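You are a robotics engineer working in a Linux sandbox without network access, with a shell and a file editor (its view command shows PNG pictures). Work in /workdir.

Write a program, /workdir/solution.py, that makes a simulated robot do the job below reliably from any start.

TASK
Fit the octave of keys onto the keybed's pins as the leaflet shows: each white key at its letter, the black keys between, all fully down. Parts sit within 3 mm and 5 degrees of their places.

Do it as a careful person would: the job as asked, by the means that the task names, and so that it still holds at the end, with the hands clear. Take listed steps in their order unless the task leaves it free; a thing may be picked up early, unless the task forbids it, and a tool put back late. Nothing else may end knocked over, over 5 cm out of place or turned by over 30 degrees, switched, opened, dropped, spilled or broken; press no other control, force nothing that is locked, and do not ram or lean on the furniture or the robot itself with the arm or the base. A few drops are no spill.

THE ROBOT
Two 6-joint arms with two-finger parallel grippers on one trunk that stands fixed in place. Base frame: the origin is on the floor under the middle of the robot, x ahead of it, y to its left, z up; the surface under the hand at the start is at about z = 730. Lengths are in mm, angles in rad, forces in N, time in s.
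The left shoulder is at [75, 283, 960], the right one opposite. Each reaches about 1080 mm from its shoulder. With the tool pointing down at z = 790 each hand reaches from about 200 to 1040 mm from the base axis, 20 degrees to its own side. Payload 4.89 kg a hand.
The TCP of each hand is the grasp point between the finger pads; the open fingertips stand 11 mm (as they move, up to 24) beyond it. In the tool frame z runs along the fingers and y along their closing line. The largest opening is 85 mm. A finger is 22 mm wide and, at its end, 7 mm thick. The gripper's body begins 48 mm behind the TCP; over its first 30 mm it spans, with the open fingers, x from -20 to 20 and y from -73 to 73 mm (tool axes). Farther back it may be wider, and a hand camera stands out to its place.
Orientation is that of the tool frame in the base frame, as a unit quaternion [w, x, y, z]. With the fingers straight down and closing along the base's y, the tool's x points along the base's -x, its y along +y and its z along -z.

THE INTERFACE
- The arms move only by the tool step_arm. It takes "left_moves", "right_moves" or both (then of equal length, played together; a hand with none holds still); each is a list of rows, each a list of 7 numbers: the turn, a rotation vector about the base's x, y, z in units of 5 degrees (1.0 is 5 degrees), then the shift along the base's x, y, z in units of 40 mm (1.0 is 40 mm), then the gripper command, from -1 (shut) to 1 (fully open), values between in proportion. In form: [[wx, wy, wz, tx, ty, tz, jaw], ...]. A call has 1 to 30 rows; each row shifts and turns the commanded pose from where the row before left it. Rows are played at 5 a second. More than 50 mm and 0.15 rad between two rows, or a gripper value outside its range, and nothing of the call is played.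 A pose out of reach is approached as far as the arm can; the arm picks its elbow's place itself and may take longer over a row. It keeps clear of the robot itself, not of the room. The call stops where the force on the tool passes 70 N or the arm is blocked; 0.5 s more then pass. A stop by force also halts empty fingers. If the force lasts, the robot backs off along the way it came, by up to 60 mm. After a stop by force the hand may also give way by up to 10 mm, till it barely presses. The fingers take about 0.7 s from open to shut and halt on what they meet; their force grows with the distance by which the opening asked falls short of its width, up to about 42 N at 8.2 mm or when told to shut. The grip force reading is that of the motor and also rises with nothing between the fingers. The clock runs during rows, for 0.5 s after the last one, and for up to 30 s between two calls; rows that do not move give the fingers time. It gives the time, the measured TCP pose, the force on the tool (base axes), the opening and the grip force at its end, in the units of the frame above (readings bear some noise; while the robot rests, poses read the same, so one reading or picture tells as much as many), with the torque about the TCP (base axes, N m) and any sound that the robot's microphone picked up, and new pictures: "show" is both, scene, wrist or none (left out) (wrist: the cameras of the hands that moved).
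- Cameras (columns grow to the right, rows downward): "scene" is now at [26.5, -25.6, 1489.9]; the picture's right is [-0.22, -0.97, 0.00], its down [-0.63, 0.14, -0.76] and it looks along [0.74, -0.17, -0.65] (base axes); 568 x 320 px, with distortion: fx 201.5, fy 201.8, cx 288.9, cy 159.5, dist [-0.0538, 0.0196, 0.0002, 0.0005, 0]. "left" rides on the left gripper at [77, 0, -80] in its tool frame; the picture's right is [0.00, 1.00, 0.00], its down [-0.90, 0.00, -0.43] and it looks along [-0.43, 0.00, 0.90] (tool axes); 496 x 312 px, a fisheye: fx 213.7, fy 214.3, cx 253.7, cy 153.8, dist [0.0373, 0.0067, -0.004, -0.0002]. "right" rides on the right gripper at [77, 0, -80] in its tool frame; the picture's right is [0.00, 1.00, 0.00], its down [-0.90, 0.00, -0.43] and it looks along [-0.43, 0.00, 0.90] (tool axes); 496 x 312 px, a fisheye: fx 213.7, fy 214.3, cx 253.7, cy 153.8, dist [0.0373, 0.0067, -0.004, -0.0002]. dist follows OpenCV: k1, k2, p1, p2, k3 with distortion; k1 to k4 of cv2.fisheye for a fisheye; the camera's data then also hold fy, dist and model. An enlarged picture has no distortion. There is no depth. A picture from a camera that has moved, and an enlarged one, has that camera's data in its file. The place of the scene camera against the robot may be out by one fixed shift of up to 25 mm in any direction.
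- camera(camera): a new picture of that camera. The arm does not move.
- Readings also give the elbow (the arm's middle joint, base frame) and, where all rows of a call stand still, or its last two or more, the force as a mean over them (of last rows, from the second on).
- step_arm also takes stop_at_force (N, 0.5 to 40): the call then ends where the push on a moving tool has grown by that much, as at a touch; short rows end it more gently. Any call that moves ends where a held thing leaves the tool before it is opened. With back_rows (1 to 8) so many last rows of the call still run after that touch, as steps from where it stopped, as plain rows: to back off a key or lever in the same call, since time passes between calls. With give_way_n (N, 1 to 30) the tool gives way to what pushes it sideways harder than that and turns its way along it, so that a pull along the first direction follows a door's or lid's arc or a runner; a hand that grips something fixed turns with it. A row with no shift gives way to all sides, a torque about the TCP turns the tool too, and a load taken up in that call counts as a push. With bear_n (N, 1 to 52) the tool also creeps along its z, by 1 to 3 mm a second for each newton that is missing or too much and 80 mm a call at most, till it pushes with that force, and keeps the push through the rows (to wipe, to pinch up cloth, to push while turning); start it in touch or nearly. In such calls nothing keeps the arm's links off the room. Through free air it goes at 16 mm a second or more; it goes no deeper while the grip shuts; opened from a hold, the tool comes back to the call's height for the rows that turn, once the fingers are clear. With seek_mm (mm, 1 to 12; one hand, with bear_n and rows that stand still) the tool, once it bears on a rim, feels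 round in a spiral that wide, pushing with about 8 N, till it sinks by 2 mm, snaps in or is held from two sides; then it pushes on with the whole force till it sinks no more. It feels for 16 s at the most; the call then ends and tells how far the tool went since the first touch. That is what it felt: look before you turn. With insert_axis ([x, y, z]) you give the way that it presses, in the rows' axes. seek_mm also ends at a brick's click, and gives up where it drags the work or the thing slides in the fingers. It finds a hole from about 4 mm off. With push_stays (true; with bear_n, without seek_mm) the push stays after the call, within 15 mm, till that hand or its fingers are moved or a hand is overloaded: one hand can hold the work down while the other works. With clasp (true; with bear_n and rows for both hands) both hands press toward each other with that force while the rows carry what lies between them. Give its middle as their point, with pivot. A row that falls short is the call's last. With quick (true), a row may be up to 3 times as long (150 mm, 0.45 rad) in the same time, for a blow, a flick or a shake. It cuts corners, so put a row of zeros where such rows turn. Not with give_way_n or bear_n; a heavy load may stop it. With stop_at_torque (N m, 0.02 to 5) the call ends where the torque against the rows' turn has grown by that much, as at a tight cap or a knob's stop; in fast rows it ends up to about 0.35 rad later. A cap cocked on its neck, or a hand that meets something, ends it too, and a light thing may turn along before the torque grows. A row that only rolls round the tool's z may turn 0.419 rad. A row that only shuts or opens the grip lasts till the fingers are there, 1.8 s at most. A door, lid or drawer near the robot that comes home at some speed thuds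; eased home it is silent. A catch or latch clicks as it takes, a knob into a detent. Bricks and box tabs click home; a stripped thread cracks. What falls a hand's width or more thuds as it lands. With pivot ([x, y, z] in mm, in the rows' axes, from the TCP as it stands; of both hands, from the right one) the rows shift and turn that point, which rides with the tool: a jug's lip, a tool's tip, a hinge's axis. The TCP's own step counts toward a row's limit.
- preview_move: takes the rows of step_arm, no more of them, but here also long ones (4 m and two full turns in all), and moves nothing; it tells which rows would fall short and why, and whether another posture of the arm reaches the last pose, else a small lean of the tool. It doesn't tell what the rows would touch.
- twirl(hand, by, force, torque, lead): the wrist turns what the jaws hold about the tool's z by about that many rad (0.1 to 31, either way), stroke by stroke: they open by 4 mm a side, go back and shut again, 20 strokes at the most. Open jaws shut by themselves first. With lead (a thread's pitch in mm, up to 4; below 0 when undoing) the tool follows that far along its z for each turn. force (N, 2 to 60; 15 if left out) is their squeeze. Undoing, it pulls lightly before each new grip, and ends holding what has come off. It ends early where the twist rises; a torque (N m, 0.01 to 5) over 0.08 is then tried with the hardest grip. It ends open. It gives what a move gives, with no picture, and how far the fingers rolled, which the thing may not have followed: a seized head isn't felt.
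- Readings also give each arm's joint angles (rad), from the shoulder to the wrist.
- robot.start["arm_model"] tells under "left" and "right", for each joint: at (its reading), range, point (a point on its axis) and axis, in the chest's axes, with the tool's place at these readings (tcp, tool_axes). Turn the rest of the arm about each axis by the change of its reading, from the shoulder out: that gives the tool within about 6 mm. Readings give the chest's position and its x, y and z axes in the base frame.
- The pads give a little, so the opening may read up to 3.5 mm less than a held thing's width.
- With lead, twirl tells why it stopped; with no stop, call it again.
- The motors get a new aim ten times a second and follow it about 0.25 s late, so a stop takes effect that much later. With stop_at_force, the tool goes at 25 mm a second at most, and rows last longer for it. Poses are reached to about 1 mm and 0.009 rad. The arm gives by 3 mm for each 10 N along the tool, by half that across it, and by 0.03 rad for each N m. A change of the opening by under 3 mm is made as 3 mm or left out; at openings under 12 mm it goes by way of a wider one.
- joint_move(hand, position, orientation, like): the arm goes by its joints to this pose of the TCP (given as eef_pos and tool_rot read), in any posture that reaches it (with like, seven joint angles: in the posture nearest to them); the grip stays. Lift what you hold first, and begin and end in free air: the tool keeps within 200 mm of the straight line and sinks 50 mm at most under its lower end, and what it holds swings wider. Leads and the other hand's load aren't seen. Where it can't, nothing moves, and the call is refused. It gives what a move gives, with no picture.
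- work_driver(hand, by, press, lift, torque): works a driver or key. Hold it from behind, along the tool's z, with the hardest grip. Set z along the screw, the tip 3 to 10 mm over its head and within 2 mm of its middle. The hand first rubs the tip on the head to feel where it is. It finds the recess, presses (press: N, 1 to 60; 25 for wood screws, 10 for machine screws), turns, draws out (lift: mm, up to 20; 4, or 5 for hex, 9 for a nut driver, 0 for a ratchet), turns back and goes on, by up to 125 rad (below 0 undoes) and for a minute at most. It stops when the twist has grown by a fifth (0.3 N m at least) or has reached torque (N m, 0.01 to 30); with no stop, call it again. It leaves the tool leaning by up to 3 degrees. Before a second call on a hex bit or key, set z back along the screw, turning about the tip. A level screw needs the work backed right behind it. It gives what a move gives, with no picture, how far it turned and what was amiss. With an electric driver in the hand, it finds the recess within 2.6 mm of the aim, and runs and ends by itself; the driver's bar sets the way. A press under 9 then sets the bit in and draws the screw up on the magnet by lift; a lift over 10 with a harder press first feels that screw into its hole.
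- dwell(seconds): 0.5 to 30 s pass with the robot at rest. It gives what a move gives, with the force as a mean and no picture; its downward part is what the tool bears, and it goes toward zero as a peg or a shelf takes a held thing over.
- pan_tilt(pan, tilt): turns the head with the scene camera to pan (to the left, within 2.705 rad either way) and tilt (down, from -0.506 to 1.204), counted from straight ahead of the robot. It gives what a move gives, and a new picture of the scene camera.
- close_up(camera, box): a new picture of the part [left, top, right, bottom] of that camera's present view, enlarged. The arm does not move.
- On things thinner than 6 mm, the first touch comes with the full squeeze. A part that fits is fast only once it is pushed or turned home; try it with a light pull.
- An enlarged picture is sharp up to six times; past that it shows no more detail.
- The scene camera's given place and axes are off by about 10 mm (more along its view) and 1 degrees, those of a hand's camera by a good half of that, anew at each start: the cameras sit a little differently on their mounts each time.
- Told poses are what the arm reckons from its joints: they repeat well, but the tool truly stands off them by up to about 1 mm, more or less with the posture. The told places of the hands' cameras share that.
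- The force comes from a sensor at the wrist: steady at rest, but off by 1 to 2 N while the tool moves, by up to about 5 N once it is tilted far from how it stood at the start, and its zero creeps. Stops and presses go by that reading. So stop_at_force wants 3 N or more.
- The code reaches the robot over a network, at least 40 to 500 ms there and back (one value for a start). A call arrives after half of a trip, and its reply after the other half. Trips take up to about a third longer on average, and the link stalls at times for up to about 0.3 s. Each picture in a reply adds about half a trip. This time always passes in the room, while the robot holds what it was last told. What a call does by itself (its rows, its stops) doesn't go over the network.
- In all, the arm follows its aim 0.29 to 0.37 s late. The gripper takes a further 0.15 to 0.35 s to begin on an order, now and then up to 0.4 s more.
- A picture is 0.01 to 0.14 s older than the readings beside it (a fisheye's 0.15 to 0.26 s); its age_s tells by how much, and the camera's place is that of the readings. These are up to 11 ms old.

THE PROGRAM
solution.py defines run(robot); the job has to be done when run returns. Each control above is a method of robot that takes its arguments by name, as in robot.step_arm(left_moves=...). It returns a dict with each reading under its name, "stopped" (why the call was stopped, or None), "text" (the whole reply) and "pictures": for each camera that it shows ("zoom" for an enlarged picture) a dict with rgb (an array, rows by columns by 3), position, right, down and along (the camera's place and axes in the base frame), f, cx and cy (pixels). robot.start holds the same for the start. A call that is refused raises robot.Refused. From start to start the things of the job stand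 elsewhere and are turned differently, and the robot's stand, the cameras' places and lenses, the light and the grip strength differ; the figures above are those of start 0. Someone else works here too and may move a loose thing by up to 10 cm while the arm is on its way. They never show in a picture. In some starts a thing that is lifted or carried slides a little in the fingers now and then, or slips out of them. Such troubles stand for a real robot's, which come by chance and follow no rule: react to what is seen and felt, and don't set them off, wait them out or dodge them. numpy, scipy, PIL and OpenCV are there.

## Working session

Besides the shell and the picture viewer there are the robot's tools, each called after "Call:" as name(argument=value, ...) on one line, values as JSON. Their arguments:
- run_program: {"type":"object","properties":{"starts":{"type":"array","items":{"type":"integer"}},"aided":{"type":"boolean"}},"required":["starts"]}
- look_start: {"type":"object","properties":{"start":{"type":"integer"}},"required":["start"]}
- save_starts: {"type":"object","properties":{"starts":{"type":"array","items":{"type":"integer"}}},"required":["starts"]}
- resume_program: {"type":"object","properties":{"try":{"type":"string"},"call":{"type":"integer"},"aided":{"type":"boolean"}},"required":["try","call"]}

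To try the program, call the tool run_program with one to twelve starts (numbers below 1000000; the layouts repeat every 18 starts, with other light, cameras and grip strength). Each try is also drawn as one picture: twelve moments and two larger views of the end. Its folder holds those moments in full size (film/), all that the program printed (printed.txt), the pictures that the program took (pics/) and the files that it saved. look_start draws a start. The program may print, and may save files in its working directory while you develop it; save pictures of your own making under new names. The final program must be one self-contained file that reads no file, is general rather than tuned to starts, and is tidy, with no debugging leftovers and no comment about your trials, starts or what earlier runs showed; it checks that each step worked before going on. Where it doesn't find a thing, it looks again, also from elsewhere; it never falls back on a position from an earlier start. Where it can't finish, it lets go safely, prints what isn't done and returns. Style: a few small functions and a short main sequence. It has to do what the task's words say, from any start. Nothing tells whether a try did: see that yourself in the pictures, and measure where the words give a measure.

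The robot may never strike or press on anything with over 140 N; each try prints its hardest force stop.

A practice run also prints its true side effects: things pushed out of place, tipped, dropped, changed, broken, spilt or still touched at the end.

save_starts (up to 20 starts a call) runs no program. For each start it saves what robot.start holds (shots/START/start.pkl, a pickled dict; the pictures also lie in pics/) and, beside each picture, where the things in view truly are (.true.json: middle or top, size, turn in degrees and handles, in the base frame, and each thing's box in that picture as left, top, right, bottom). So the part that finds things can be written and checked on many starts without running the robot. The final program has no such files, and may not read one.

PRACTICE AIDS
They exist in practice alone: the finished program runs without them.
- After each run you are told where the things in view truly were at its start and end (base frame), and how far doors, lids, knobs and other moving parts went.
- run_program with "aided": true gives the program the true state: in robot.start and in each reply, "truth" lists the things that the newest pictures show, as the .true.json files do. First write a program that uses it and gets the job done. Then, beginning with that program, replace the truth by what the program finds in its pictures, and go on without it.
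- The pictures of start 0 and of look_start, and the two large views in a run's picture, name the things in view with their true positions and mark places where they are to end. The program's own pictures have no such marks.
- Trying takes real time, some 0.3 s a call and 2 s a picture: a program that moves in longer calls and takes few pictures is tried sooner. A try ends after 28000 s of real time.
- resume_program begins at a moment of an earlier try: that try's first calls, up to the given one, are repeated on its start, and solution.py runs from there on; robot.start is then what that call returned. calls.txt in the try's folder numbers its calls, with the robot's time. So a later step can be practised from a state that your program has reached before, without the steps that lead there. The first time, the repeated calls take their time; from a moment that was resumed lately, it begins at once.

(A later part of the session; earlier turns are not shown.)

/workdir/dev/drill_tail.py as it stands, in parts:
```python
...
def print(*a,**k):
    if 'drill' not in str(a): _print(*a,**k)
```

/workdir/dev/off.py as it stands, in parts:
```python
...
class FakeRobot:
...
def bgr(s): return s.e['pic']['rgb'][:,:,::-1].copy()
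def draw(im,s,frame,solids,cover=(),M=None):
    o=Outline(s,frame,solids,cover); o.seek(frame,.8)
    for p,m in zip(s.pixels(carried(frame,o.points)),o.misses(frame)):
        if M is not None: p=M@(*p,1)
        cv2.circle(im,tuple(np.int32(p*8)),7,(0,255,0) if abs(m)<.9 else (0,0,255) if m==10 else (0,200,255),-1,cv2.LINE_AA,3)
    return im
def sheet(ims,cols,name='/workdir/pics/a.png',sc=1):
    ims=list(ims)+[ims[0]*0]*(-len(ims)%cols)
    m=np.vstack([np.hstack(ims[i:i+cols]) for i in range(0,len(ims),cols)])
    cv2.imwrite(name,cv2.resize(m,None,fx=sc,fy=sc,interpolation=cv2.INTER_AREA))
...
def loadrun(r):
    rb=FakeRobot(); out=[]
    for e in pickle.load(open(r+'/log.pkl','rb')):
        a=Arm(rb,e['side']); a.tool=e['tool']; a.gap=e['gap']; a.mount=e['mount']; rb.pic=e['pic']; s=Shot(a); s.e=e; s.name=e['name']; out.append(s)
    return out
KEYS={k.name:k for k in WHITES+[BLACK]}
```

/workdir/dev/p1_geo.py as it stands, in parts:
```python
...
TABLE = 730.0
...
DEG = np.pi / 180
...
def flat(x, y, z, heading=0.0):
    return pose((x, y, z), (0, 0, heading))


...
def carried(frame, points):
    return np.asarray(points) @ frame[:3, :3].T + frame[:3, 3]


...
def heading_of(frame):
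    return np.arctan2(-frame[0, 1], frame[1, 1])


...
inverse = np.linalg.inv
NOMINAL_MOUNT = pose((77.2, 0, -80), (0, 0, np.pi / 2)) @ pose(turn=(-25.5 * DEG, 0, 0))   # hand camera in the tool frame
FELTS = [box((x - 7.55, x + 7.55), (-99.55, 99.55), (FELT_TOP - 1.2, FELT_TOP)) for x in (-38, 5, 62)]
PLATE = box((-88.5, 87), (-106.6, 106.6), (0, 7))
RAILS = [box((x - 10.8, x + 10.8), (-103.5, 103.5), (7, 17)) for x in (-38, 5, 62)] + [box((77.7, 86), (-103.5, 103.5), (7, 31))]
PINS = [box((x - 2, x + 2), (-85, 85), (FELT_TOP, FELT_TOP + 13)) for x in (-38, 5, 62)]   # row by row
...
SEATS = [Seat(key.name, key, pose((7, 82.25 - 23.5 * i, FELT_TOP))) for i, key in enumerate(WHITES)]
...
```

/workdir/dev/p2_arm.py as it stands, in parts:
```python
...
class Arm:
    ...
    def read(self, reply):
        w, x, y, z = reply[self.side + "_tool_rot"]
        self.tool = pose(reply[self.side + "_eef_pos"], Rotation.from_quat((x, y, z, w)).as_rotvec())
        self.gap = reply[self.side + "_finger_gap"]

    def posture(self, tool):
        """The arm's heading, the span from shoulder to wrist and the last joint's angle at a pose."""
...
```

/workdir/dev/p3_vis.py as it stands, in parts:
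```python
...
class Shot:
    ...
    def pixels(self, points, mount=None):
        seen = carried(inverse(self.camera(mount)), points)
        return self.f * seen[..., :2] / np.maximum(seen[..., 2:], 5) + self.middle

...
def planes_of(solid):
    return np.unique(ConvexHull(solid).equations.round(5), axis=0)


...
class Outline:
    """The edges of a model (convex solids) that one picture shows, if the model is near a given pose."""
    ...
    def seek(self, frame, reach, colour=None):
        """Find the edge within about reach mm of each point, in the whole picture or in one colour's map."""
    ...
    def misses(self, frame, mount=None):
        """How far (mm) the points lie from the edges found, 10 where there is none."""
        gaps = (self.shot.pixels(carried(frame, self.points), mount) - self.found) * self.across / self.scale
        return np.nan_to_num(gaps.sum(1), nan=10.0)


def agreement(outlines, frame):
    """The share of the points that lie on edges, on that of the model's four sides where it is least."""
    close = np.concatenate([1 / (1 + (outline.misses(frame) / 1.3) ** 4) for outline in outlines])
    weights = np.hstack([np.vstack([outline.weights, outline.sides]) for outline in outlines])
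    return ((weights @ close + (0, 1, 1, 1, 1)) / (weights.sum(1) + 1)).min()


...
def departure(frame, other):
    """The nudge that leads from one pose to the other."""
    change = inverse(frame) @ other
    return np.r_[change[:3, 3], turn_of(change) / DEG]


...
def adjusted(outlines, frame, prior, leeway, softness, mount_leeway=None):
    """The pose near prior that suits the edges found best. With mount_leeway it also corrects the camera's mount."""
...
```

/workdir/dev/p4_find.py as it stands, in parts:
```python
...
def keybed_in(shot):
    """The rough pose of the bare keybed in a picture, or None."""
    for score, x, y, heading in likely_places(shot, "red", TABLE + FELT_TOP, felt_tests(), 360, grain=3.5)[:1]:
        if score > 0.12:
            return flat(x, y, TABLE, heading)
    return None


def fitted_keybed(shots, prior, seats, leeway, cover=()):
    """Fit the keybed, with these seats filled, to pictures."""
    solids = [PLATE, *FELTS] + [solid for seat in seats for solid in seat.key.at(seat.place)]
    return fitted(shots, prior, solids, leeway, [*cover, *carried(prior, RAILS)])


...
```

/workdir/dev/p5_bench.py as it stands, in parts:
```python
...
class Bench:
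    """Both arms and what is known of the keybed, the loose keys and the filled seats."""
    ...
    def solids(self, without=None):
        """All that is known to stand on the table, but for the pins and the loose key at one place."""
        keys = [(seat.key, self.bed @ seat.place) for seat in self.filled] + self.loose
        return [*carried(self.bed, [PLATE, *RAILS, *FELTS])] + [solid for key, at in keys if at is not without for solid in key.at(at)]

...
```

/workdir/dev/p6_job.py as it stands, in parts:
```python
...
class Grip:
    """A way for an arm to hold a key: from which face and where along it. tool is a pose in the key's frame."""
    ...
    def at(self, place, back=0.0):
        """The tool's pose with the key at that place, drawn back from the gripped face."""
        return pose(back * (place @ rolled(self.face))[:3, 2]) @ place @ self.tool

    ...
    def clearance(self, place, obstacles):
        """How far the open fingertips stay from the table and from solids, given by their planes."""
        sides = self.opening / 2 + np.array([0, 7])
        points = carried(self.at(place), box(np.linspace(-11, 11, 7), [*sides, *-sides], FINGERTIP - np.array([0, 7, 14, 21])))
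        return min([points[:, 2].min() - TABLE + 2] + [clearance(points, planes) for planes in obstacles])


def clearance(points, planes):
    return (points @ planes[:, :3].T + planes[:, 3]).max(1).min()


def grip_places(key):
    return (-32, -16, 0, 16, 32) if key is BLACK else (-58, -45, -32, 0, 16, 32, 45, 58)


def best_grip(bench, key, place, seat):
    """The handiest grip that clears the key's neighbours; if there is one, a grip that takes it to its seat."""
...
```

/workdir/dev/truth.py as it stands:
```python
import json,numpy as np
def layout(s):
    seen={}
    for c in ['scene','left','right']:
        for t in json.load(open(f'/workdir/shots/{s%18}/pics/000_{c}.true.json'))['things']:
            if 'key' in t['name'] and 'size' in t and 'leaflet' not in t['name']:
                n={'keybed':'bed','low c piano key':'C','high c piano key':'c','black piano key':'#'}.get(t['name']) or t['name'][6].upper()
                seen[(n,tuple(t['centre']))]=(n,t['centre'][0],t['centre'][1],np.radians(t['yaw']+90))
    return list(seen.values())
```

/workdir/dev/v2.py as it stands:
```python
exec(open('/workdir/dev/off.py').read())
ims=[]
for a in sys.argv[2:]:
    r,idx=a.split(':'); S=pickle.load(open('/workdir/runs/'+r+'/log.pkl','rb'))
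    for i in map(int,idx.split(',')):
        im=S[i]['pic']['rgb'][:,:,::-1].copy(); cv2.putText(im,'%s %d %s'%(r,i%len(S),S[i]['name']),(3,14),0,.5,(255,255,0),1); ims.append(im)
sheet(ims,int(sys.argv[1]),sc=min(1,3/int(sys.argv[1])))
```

```bash
cd /workdir; cut -c1-260 runs/014_start11/trace.txt; echo ------; cut -c1-260 runs/014_start12/trace.txt; ls runs/014_start11 runs/014_start12
```

```text
  26 calibrate agrees=[9.8 9.7 9.8 9.9] mount=[-2.8 -1.1 4.2 -0.3 0.6 -0.4]
  52 calibrate agrees=[9.6 9.8 9.9 8.7] mount=[2.2 4.0 10.7 0.8 -0.3 -0.4]
  81 survey n=13
  81 plan key=C arm=left face=0 x=0 opening=23.55 suits=True
  88 hover#16 key=C seen=[-1.3 -0.0 -0.2 -0.0 0.0 0.9] agrees=0.98
  94 grasp gap=13.70 width=13.55 off=[-0.8 0.4 0.8 0.1 0.1 -0.1]
 100 setback why=(drill drop) gap=21.70 at=[847.1 23.3 830.8]
 111 lying#19 x=846.86 y=23.49 key=C n=3 merit=0.99 place=[840.7 14.8 765.0 -69.1 3.0 4.2]
 111 plan key=C arm=left face=3 x=0 opening=30.00 suits=False
 138 hover#20 key=C seen=[0.4 -0.5 -0.1 0.0 -0.0 -0.0] agrees=0.95
 144 grasp gap=19.90 width=20.00 off=[0.3 -0.2 -1.1 -0.2 0.1 0.0]
 145 hand over heading=0 flip=0 x=-32
 153 meeting#21 key=C seen=[0.0 -0.0 0.0 0.0 0.0 0.0]
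 159 grasp gap=22.40 width=22.30 off=[0.2 -0.4 -0.6 -0.1 -0.0 0.1]
 187 lying#24 x=498.40 y=89.40 key=C n=3 merit=1.08 place=[529.9 90.4 730.3 0.9 0.0 0.2]
 187 plan key=C arm=left face=0 x=0 opening=23.55 suits=True
 209 hover#25 key=C seen=[0.2 -0.5 -0.2 -0.0 0.0 0.0] agrees=0.98
 215 grasp gap=13.70 width=13.55 off=[-0.3 0.1 -0.3 0.1 -0.1 -0.1]
 220 seat#26 key=C seen=[-0.1 0.1 0.3 -0.0 -0.0 0.5] agrees=0.93 bed=[1.6 0.4 0.1 0.0 0.0 1.0] sure=0.26 filled=0
 220 setback why=the key or the keybed is not as expected gap=13.70 at=[869.1 66.0 831.1]
 239 lying#29 x=530.55 y=94.20 key=C n=3 merit=1.07 place=[530.1 89.8 730.3 0.6 0.0 0.4]
 239 plan key=C arm=left face=0 x=0 opening=23.55 suits=True
 261 hover#30 key=C seen=[0.5 -0.2 -0.1 0.0 -0.0 -0.1] agrees=0.98
 267 grasp gap=13.70 width=13.55 off=[0.5 -0.0 0.3 -0.1 -0.1 -0.3]
 272 seat#31 key=C seen=[-0.0 0.1 0.0 -0.0 -0.0 0.8] agrees=0.96 bed=[1.7 0.6 0.0 0.0 0.0 1.0] sure=0.24 filled=0
 272 setback why=the key or the keybed is not as expected gap=13.70 at=[869.4 68.3 830.5]
 291 lying#34 x=529.55 y=94.25 key=C n=3 merit=1.07 place=[530.3 90.0 730.4 0.8 0.0 0.3]
 291 plan key=C arm=left face=0 x=0 opening=23.55 suits=True
 315 hover#35 key=C seen=[0.1 -0.0 -0.3 0.0 0.0 0.0] agrees=0.98
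 321 grasp gap=13.70 width=13.55 off=[-0.1 -0.2 0.1 -0.1 0.0 0.4]
 326 seat#36 key=C seen=[-0.3 -0.1 0.2 0.0 -0.2 0.1] agrees=0.93 bed=[1.3 0.5 0.7 0.0 0.0 0.7] sure=0.25 filled=0
 326 setback why=the key or the keybed is not as expected gap=13.70 at=[869.6 67.2 831.9]
 345 lying#39 x=530.65 y=94.30 key=C n=3 merit=1.07 place=[530.1 91.3 730.6 0.3 0.0 0.2]
 345 plan key=C arm=left face=0 x=0 opening=23.55 suits=True
 368 hover#40 key=C seen=[0.6 0.1 -0.5 -0.0 0.0 0.1] agrees=0.98
 374 grasp gap=13.70 width=13.55 off=[0.4 0.0 -0.0 -0.0 0.1 0.0]
 378 seat#41 key=C seen=[0.1 0.1 0.1 -0.0 -0.0 0.5] agrees=0.96 bed=[1.5 0.3 0.4 0.0 0.0 0.9] sure=0.37 filled=0
 382 down touched=False off=[0.4 0.0 8.9 -0.1 0.1 -0.1]
 389 press proud=-0.22
 390 plan key=D arm=left face=0 x=0 opening=24.70 suits=True
 394 hover#42 key=D seen=[1.1 -0.6 -0.5 0.0 0.0 -0.0] agrees=0.98
 400 grasp gap=14.80 width=14.70 off=[-0.8 -0.5 -0.1 -0.3 -0.1 -0.1]
 405 seat#43 key=D seen=[-0.3 -0.3 0.7 0.0 -0.2 0.3] agrees=0.96 bed=[0.9 0.1 0.7 -0.1 -0.0 0.8] sure=0.90 filled=1
 408 down touched=False off=[-0.1 -0.1 8.1 -0.3 0.2 0.4]
 415 press proud=-0.75
 416 plan key=E arm=left face=0 x=0 opening=23.55 suits=True
 421 hover#44 key=E seen=[-0.5 -0.5 0.1 0.0 -0.0 -0.0] agrees=0.98
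 427 grasp gap=13.70 width=13.55 off=[-0.3 -0.4 0.2 0.0 -0.1 0.2]
 432 seat#45 key=E seen=[-0.1 -0.2 0.2 0.0 -0.2 0.1] agrees=0.96 bed=[0.9 0.1 1.1 -0.1 -0.0 0.9] sure=0.93 filled=2
 435 down touched=False off=[-0.3 -0.7 8.2 -0.2 -0.1 0.1]
 442 press proud=-1.19
 443 plan key=F arm=right face=0 x=0 opening=23.55 suits=True
 453 hover#46 key=F seen=[-0.2 -0.0 -0.1 -0.0 0.0 -0.0] agrees=0.98
 459 grasp gap=13.70 width=13.55 off=[-1.0 0.4 -0.0 -0.1 -0.1 -0.3]
 469 seat#47 key=F seen=[0.0 0.3 0.0 -0.0 -0.2 0.1] agrees=0.94 bed=[-0.0 0.6 0.6 -0.0 -0.0 0.0] sure=0.92 filled=3
 472 down touched=False off=[0.5 0.6 9.3 -0.3 -0.3 0.0]
 480 press proud=-0.94
 480 plan key=G arm=left face=0 x=0 opening=22.25 suits=True
 488 hover#48 key=G seen=[1.8 0.2 0.1 0.0 -0.0 -0.0] agrees=0.92
 494 grasp gap=12.30 width=12.25 off=[0.1 -0.5 -0.1 -0.1 0.0 -0.1]
 500 setback why=(drill drop) gap=20.30 at=[765.4 109.1 831.5]
 512 lying#51 x=765.70 y=109.23 key=G n=3 merit=1.03 place=[761.1 133.1 756.9 -83.6 1.0 37.4]
 512 plan key=G arm=left face=1 x=-32 opening=30.00 suits=False
 537 hover#52 key=G seen=[0.1 -0.3 0.2 0.0 -0.1 -0.0] agrees=0.89
 543 grasp gap=19.90 width=20.00 off=[0.6 0.0 0.2 -0.0 -0.0 0.2]
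 544 hand over heading=180 flip=0 x=0
 556 meeting#53 key=G seen=[0.0 0.0 0.0 0.0 -0.0 -0.0]
 562 grasp gap=12.30 width=12.25 off=[-0.4 1.1 0.5 -0.1 0.0 0.1]
 597 lying#56 x=529.70 y=92.20 key=G n=3 merit=1.07 place=[528.9 91.0 730.8 0.6 0.0 0.2]
 597 plan key=G arm=left face=0 x=0 opening=22.25 suits=True
 613 hover#57 key=G seen=[0.1 0.3 -0.3 0.0 0.0 0.0] agrees=0.98
 619 grasp gap=12.30 width=12.25 off=[-0.1 -0.5 -0.3 -0.1 0.0 -0.2]
 624 seat#58 key=G seen=[-0.3 -0.3 0.2 0.0 -0.1 0.6] agrees=0.95 bed=[0.2 0.6 0.4 0.0 -0.0 1.0] sure=0.91 filled=4
 627 down touched=False off=[-0.2 0.4 9.1 -0.1 -0.2 -0.2]
 635 press proud=-0.77
 635 plan key=A arm=right face=0 x=0 opening=22.25 suits=True
 643 hover#59 key=A seen=[-0.5 0.0 -0.3 0.0 0.0 0.0] agrees=0.98
 648 grasp gap=12.30 width=12.25 off=[-0.4 0.1 -0.0 0.2 0.1 0.4]
 655 setback why=(drill drop) gap=20.30 at=[747.9 88.8 831.4]
 672 lying#62 x=748.21 y=89.11 key=A n=3 merit=1.09 place=[750.6 73.0 764.5 -96.3 3.0 36.8]
 672 plan key=A arm=left face=3 x=0 opening=26.00 suits=False
 688 hover#63 key=A seen=[-0.9 -0.3 -0.2 -0.0 -0.2 -0.0] agrees=0.87
 691 setback why=the fingers met something gap=25.60 at=[764.2 83.8 798.1]
 704 lying#66 x=765.33 y=84.48 key=A n=3 merit=1.10 place=[750.8 73.0 764.2 -96.4 3.0 36.4]
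 704 plan key=A arm=left face=3 x=0 opening=26.00 suits=False
 720 hover#67 key=A seen=[-0.4 -0.0 -0.0 -0.0 0.1 -0.0] agrees=0.85
 723 setback why=the fingers met something gap=25.60 at=[764.1 85.0 798.3]
 736 lying#70 x=765.56 y=84.73 key=A n=3 merit=1.07 place=[750.6 73.5 764.3 -96.3 3.0 36.4]
 736 plan key=A arm=left face=3 x=0 opening=26.00 suits=False
 755 hover#71 key=A seen=[-0.3 -0.1 -0.2 -0.0 0.1 -0.0] agrees=0.86
 758 setback why=the fingers met something gap=25.60 at=[764.8 84.3 798.0]
 770 lying#74 x=765.20 y=84.50 key=A n=3 merit=1.08 place=[750.7 72.9 764.7 -96.5 3.0 36.2]
 770 plan key=A arm=left face=3 x=0 opening=26.00 suits=False
 787 hover#75 key=A seen=[-0.1 -0.2 -0.5 -0.0 -0.2 -0.0] agrees=0.86
 790 setback why=the fingers met something gap=26.40 at=[763.0 82.6 798.6]
 802 lying#78 x=763.37 y=83.31 key=A n=3 merit=1.11 place=[750.6 73.1 764.2 -96.3 3.0 36.3]
 802 plan key=A arm=left face=3 x=0 opening=26.00 suits=False
 820 hover#79 key=A seen=[-0.3 0.0 -0.1 -0.0 -0.0 -0.0] agrees=0.87
 822 setback why=the fingers met something gap=25.60 at=[766.5 85.5 799.9]
 835 lying#82 x=767.69 y=85.37 key=A n=3 merit=1.11 place=[750.8 73.1 764.0 -96.6 3.0 36.5]
 835 plan key=A arm=left face=3 x=0 opening=26.00 suits=False
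 853 hover#83 key=A seen=[-0.3 0.1 0.2 -0.0 0.3 -0.0] agrees=0.77
 855 setback why=the fingers met something gap=26.00 at=[766.7 84.9 800.4]
------
  28 calibrate agrees=[9.9 9.2 9.9 9.8] mount=[7.1 7.4 -2.8 -0.2 -0.1 0.3]
  54 calibrate agrees=[8.1 3.3 9.4 8.7] mount=[1.0 -2.6 -5.0 -0.3 -0.4 0.2]
  54 setback why=the views of the keybed disagree gap=85.10 at=[791.9 165.4 861.8]
  73 lying#11 x=791.73 y=165.65 key=C n=3 merit=0.51 place=[824.6 137.9 748.6 -95.7 2.0 31.2]
 104 lying#15 x=824.65 y=137.94 key=C n=4 merit=0.62 place=[815.4 136.8 743.1 -95.3 1.0 13.8]
 139 lying#18 x=791.73 y=165.65 key=D n=3 merit=0.49 place=[835.7 138.4 748.5 83.9 1.0 22.1]
 172 lying#21 x=791.73 y=165.65 key=E n=3 merit=0.54 place=[836.1 132.9 745.2 83.8 1.0 20.6]
 202 lying#25 x=836.09 y=132.92 key=E n=4 merit=0.43 place=[818.3 173.8 745.5 83.2 3.0 9.8]
 233 lying#28 x=791.73 y=165.65 key=F n=3 merit=0.59 place=[823.7 138.4 750.7 -96.0 2.0 31.0]
 263 lying#32 x=823.72 y=138.38 key=F n=4 merit=0.55 place=[834.0 136.3 751.5 83.7 1.0 26.2]
 293 lying#35 x=791.73 y=165.65 key=G n=3 merit=0.68 place=[748.3 17.2 737.7 -2.1 3.0 12.6]
 321 lying#39 x=748.26 y=17.20 key=G n=4 merit=0.70 place=[747.8 8.8 749.8 -3.6 2.0 0.3]
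 354 lying#42 x=791.73 y=165.65 key=A n=3 merit=0.70 place=[751.9 321.6 749.8 -5.0 2.0 15.3]
 384 lying#46 x=751.88 y=321.65 key=A n=4 merit=0.69 place=[774.2 366.9 741.5 178.6 3.0 8.8]
 418 lying#49 x=791.73 y=165.65 key=B n=3 merit=0.51 place=[834.4 138.1 749.7 83.0 1.0 29.3]
 446 lying#53 x=834.36 y=138.06 key=B n=4 merit=0.51 place=[835.1 139.0 748.8 -95.9 3.0 16.0]
 480 lying#56 x=791.73 y=165.65 key=C (high) n=3 merit=0.55 place=[817.8 139.2 739.8 84.3 3.0 28.0]
 510 lying#60 x=817.84 y=139.17 key=C (high) n=4 merit=0.57 place=[824.5 160.2 754.8 -96.3 2.0 20.9]
 535 lying#63 x=791.73 y=165.65 key=black n=3 merit=0.83 place=[893.9 318.4 729.1 -5.5 0.0 1.0]
runs/014_start11:
calls.txt
film
film.png
log.pkl
pics
printed.txt
solution.py
trace.txt

runs/014_start12:
calls.txt
film
film.png
log.pkl
pics
printed.txt
solution.py
trace.txt
```

```bash
cd /workdir; export OMP_NUM_THREADS=1; python3 dev/v2.py 3 014_start11:26,41,62,63,64,65 && ls -la pics/a.png
```

```text
-rw-r--r-- 1 agent agent 1966952 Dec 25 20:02 pics/a.png
```

View /workdir/pics/a.png

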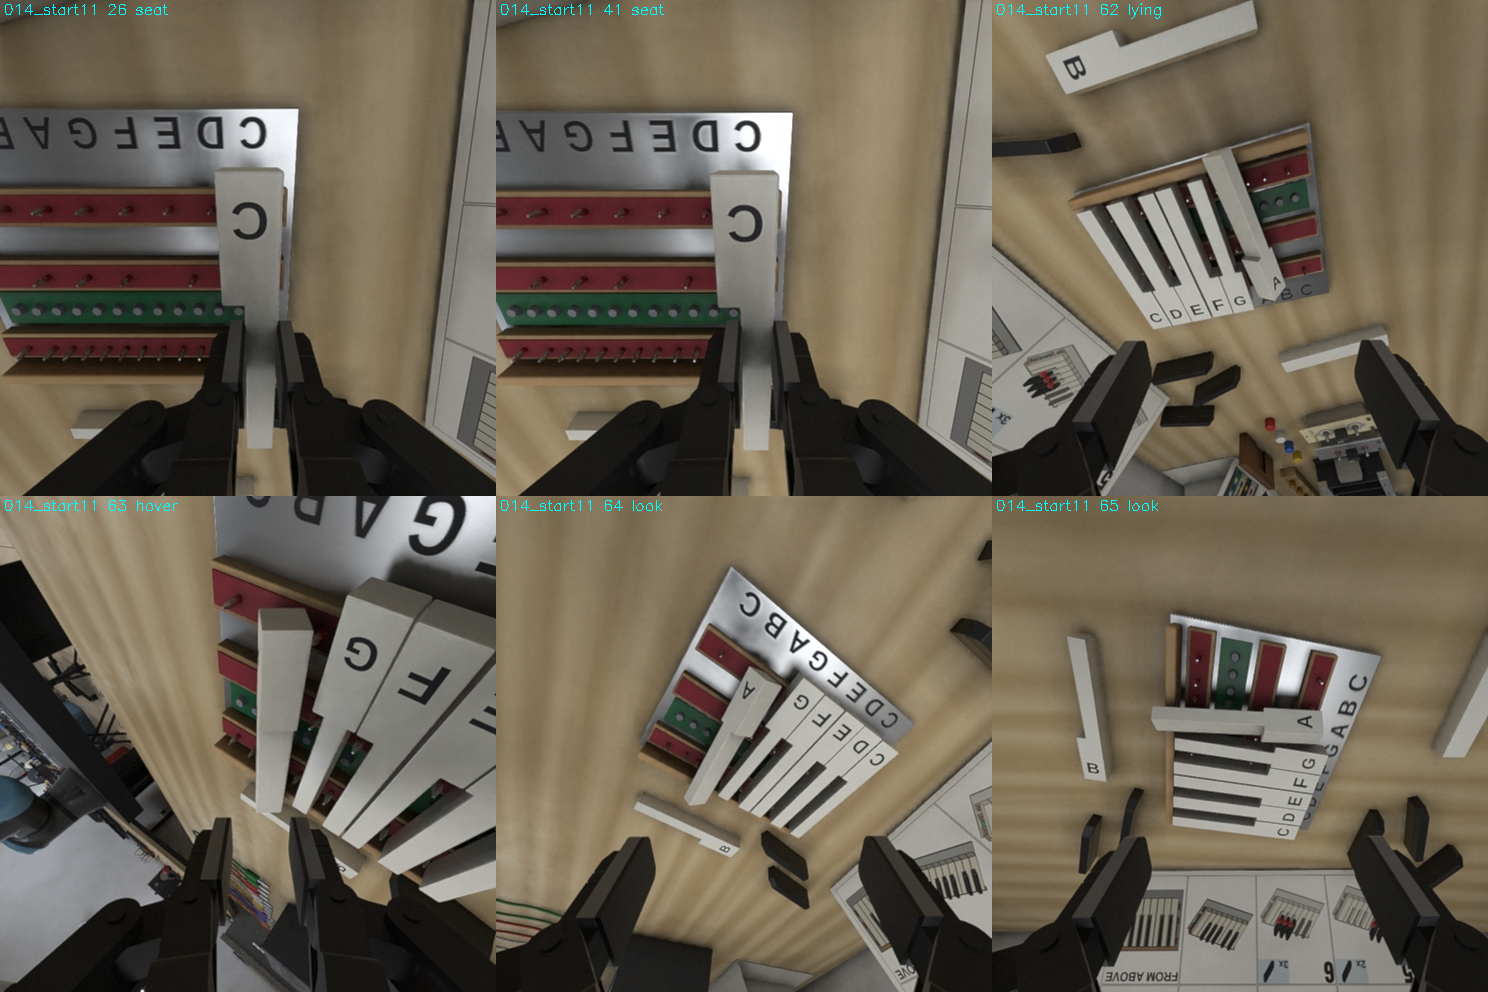

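```bash
cd /workdir; export OMP_NUM_THREADS=1; grep -n "force\|stopp" runs/014_start11/calls.txt | tail -20 | cut -c1-220; cat > dev/t22.py <<'E'
exec(open('/workdir/dev/off.py').read())
S=loadrun('/workdir/runs/014_start11')
e=S[63].e; place=e['seen']; key=KEYS['A']; bed=S[58].e['bed']
print(place, heading_of(bed)/DEG, bed[:3,3])
print('in bed',inverse(bed)@place)
class B: pass
rb=FakeRobot(); bench=Bench(rb); bench.bed=bed; bench.filled=SEATS[:5]; bench.loose=[(key,place)]
g=best_grip(bench,key,place,bed@SEATS[5].place)
names=['plate']+['rail']*4+['felt']*3+[s.name for s in bench.filled for _ in range(2)]+['pins']*3
obs=[planes_of(s) for s in [*bench.solids(without=place),*carried(bed,PINS)]]
print(g.x,g.opening,g.face,[(n,round(g.clearance(place,[o]),1)) for n,o in zip(names,obs) if g.clearance(place,[o])<6])
print('goal',g.at(place)[:3,3], 'stopped at', (inverse(g.at(place))@np.r_[764.2,83.8,798.1,1]))
for x in grip_places(key):
  for face in (3,0):
    print(x,face,[round(Grip(bench.arms[0],key,face,x,0,0,r).clearance(place,obs),1) for r in (5,3)])
E
python3 dev/t22.py
```

```text
[[ -0.07   0.6   -0.8  750.67]
 [ -1.    -0.     0.09  73.9 ]
 [  0.05   0.8    0.6  764.11]
 [  0.     0.     0.     1.  ]] -99.40347588890396 [786.09  89.4  730.15]
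in bed [[  0.99  -0.1    0.04  21.1 ]
 [  0.09   0.59  -0.8  -32.46]
 [  0.05   0.8    0.6   33.9 ]
 [  0.     0.     0.     1.  ]]
0 26.0 3 [('G', np.float64(0.2)), ('pins', np.float64(0.6))]
goal [757.49  82.98 788.62] stopped at [ -3.23  -0.38 -11.18   1.  ]
-58 3 [np.float64(-2.1), np.float64(-1.3)]
-58 0 [np.float64(-1.9), np.float64(-1.7)]
-45 3 [np.float64(-2.9), np.float64(-1.3)]
-45 0 [np.float64(0.7), np.float64(2.3)]
-32 3 [np.float64(-2.9), np.float64(-1.5)]
-32 0 [np.float64(-0.5), np.float64(-0.3)]
0 3 [np.float64(-1.5), np.float64(0.1)]
0 0 [np.float64(4.9), np.float64(4.7)]
16 3 [np.float64(-2.0), np.float64(-0.7)]
16 0 [np.float64(8.1), np.float64(9.3)]
32 3 [np.float64(-2.0), np.float64(-0.8)]
32 0 [np.float64(-1.4), np.float64(-1.6)]
45 3 [np.float64(-2.0), np.float64(-2.0)]
45 0 [np.float64(-1.5), np.float64(-0.7)]
58 3 [np.float64(-3.0), np.float64(-1.8)]
58 0 [np.float64(-2.0), np.float64(-0.4)]
```

```bash
cd /workdir; export OMP_NUM_THREADS=1; cat > dev/t23.py <<'E'
exec(open('/workdir/dev/off.py').read())
S=loadrun('/workdir/runs/014_start12')
ims=[]
for s in S[5:9]:
    bed=keybed_in(s)
    for leeway in ((5, 5, 12, 1, 1, 2), (3, 3, 6, 1, 1, 1)):
        bed, a = fitted_keybed([s], bed, [], leeway)
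        print(bed[:3,3],heading_of(bed)/DEG,a)
    ims.append(draw(bgr(s),s,bed,FELTS,carried(bed,RAILS)))
sheet(ims,2)
E
python3 dev/t23.py
```

```text
[816.01 170.24 727.16] 174.02605236121371 0.9288611148585052
[815.87 170.07 727.39] 174.1724570053199 0.8447058846974357
[815.36 174.37 727.56] 174.39188759687465 0.7045580807544872
[816.4  174.23 727.37] 174.2434888258877 0.8193760070348283
[812.37 175.56 727.  ] 174.32594244757362 0.7696489597466537
[812.28 175.48 727.51] 174.2075741802667 0.8274874328075006
[817.41 174.18 728.88] 174.33121832270456 0.8358009645002897
[817.48 174.04 728.76] 174.36872405157226 0.829382686873099
```

View /workdir/pics/a.png

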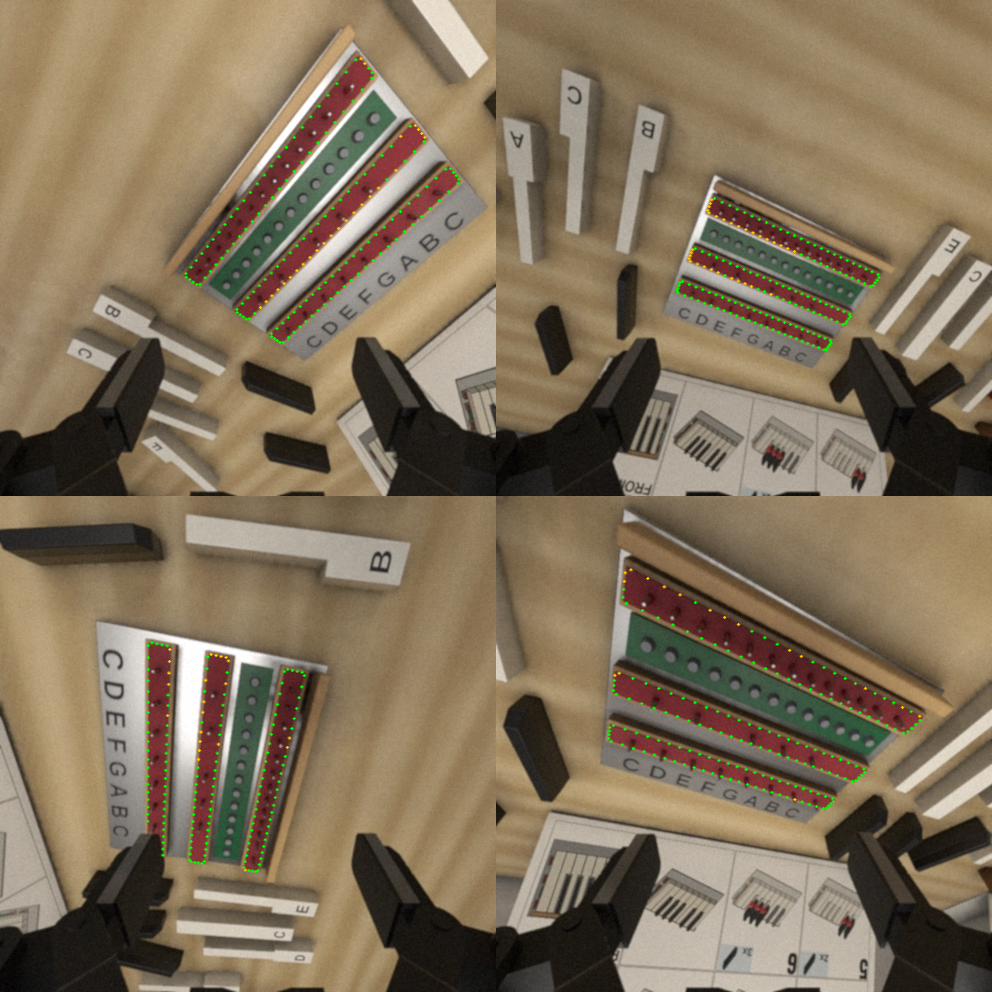

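```bash
cd /workdir; export OMP_NUM_THREADS=1; cat > dev/t23.py <<'E'
exec(open('/workdir/dev/off.py').read())
def cal(shots,show=False):
    arm=shots[0].arm
    for s in shots: s.arm=arm
    arm.mount=NOMINAL_MOUNT
    outlines=[]
    for s in shots:
        bed=keybed_in(s)
        for leeway in ((5, 5, 12, 1, 1, 2), (3, 3, 6, 1, 1, 1)):
            bed, a = fitted_keybed([s], bed, [], leeway)
        outlines.append(Outline(s, bed, FELTS, carried(bed, RAILS))); outlines[-1].seek(bed,1.5,'red')
    bed = prior = flat(*bed[:2, 3], TABLE, heading_of(bed))
    for softness in (30, 3, 1):
        bed = adjusted(outlines, bed, prior, (30, 30, 0.3, 0.1, 0.1, 10), softness, (10, 10, 15, 1, 1, 1))
    print(departure(NOMINAL_MOUNT, arm.mount), bed[:3,3], heading_of(bed)/DEG, np.array([agreement([o],bed) for o in outlines]), agreement(outlines,bed))
    if show:
      ims=[]
      for o in outlines:
        m=o.misses(bed); print([ (round(np.median(m[sd>0]),2), int((sd>0).sum())) for sd in o.sides if sd.any()])
        im=cv2.resize(bgr(o.shot),None,fx=2,fy=2,interpolation=cv2.INTER_CUBIC)
        for p,q in zip(o.shot.pixels(carried(bed,o.points)),o.found):
            cv2.circle(im,tuple(np.int32((p*2+.5)*8)),8,(0,255,0),-1,cv2.LINE_AA,3)
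            if np.isfinite(q).all(): cv2.circle(im,tuple(np.int32((q*2+.5)*8)),8,(255,255,0),-1,cv2.LINE_AA,3)
        ims.append(im)
      sheet(ims,2,sc=.8)
S=loadrun('/workdir/runs/014_start12')
cal(S[1:5]); cal(S[5:9],True)
for s in S[5:9]: print(s.tool[:3,3], s.arm.posture(s.tool))
print([l for l in layout(12) if l[0]=='bed'])
E
python3 dev/t23.py
```

```text
[ 7.12  7.44 -2.82 -0.22 -0.14  0.35] [812.22 172.91 729.71] 173.77408999318104 [0.99 0.92 0.99 0.98] 0.9806526812671104
[ 1.05 -2.56 -4.97 -0.25 -0.39  0.24] [813.42 172.51 729.98] 173.78107924675805 [0.81 0.33 0.94 0.87] 0.7558504534011521
[(np.float64(-0.81), 75), (np.float64(0.15), 75), (np.float64(0.16), 12), (np.float64(0.02), 12)]
[(np.float64(-1.66), 75), (np.float64(-0.0), 75), (np.float64(0.31), 12), (np.float64(-0.29), 12)]
[(np.float64(-0.58), 75), (np.float64(0.41), 70), (np.float64(-0.17), 12), (np.float64(-0.05), 8)]
[(np.float64(-0.66), 75), (np.float64(0.08), 75), (np.float64(-0.16), 12), (np.float64(0.17), 12)]
[777.3 131.  880.9] (np.float64(0.5069377019695516), np.float64(810.1352890220036), np.float64(-1.4807318049931737))
[759.1 132.  939.2] (np.float64(0.5173515771438959), np.float64(811.3535388787318), np.float64(-0.18573864940785406))
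[764.3 147.5 881. ] (np.float64(0.5303784560335456), np.float64(811.9983751868477), np.float64(1.115395419141001))
[791.9 165.4 861.8] (np.float64(0.5493275796264497), np.float64(761.1196095039568), np.float64(-0.20070488610368864))
[('bed', 813.0, 173.0, np.float64(3.036872898470133))]
```

View /workdir/pics/a.png

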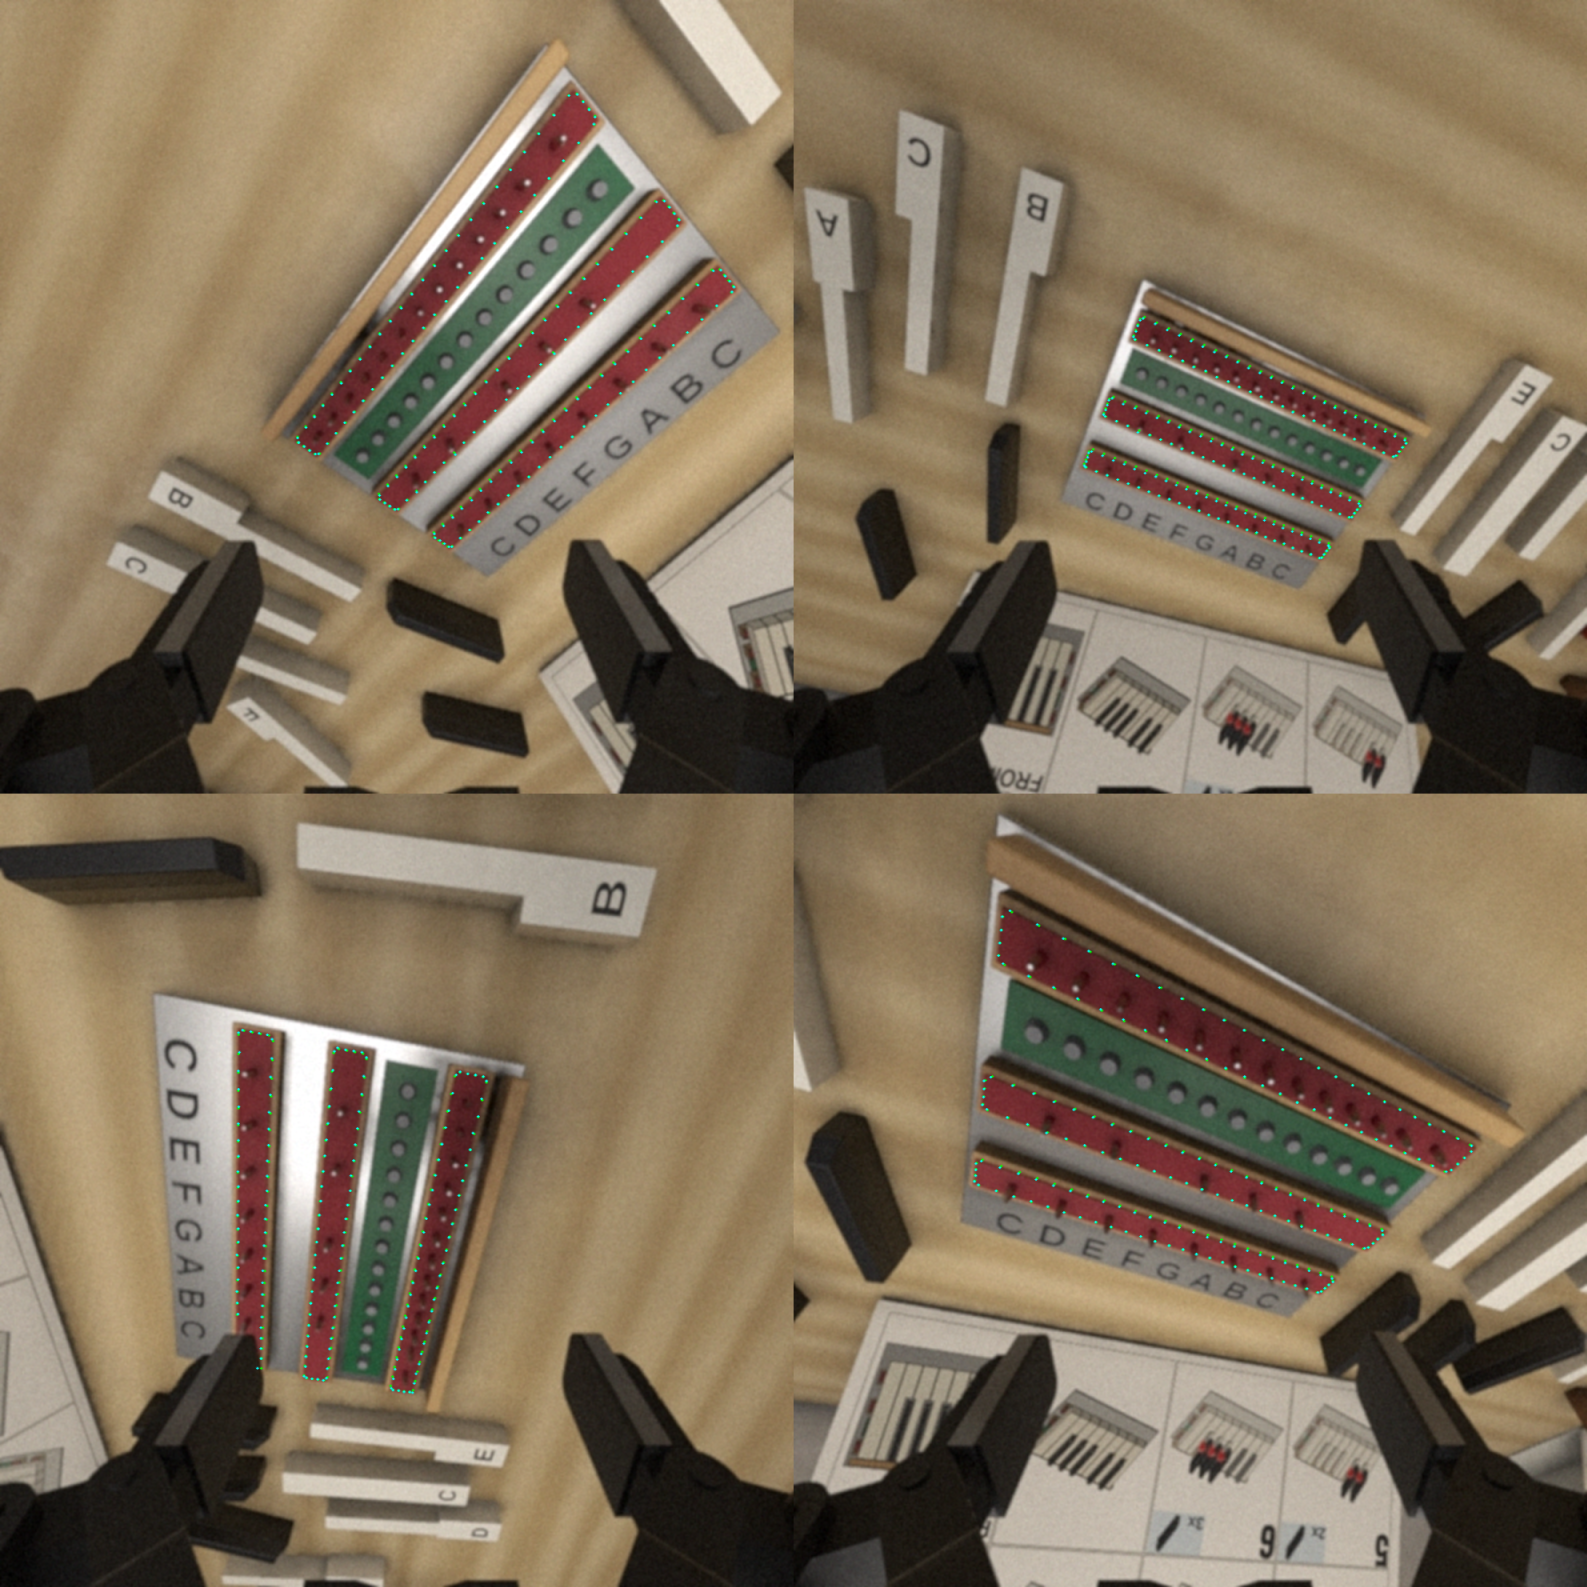

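```bash
cd /workdir; export OMP_NUM_THREADS=1; cat > dev/t24.py <<'E'
exec(open('/workdir/dev/off.py').read())
ims=[]
for r,i in (('014_start11',26),('011_start6',None)):
    S=loadrun('/workdir/runs/'+r)
    s=S[i] if i else [s for s in S if s.name=='seat'][0]
    e=s.e; k=KEYS[e['key']]; cover=[*k.at(e['seen']),*carried(e['bed'],RAILS)]
    o=Outline(s,e['bed'],[PLATE,*FELTS],cover); o.seek(e['bed'],.8); m=o.misses(e['bed'])
    print([ (np.round(m[sd>0],1)) for sd in o.sides[2:]])
    z=1.6; im=cv2.resize(bgr(s),None,fx=z,fy=z,interpolation=cv2.INTER_CUBIC)
    ims.append(draw(im,s,e['bed'],[PLATE,*FELTS],cover,np.array([[z,0,.3],[0,z,.3]])))
sheet(ims,2)
E
python3 dev/t24.py
```

```text
[array([ 0.1,  0.1, -0. ,  0.1, -0.1, -0. ,  0.1, -0.1, -0.1,  0. ,  0.2,  0. ,  0.2, -0.1, -0.3, -0.3]), array([10. ,  2. ,  2.1,  2.1,  2.1])]
[array([ 0.1,  0.2,  0.3, -0.1,  0. ,  0. , -0.1,  0. ,  0.2, -0. ,  0.2, -0.1,  0.1, -0.1,  0.2, -0.1, -0.4, -0.5, -0.2, -0.3, -2.1, -2.2, -2.2, -1.9]), array([10. ,  1.3,  1.4,  1.4,  1.3])]
```

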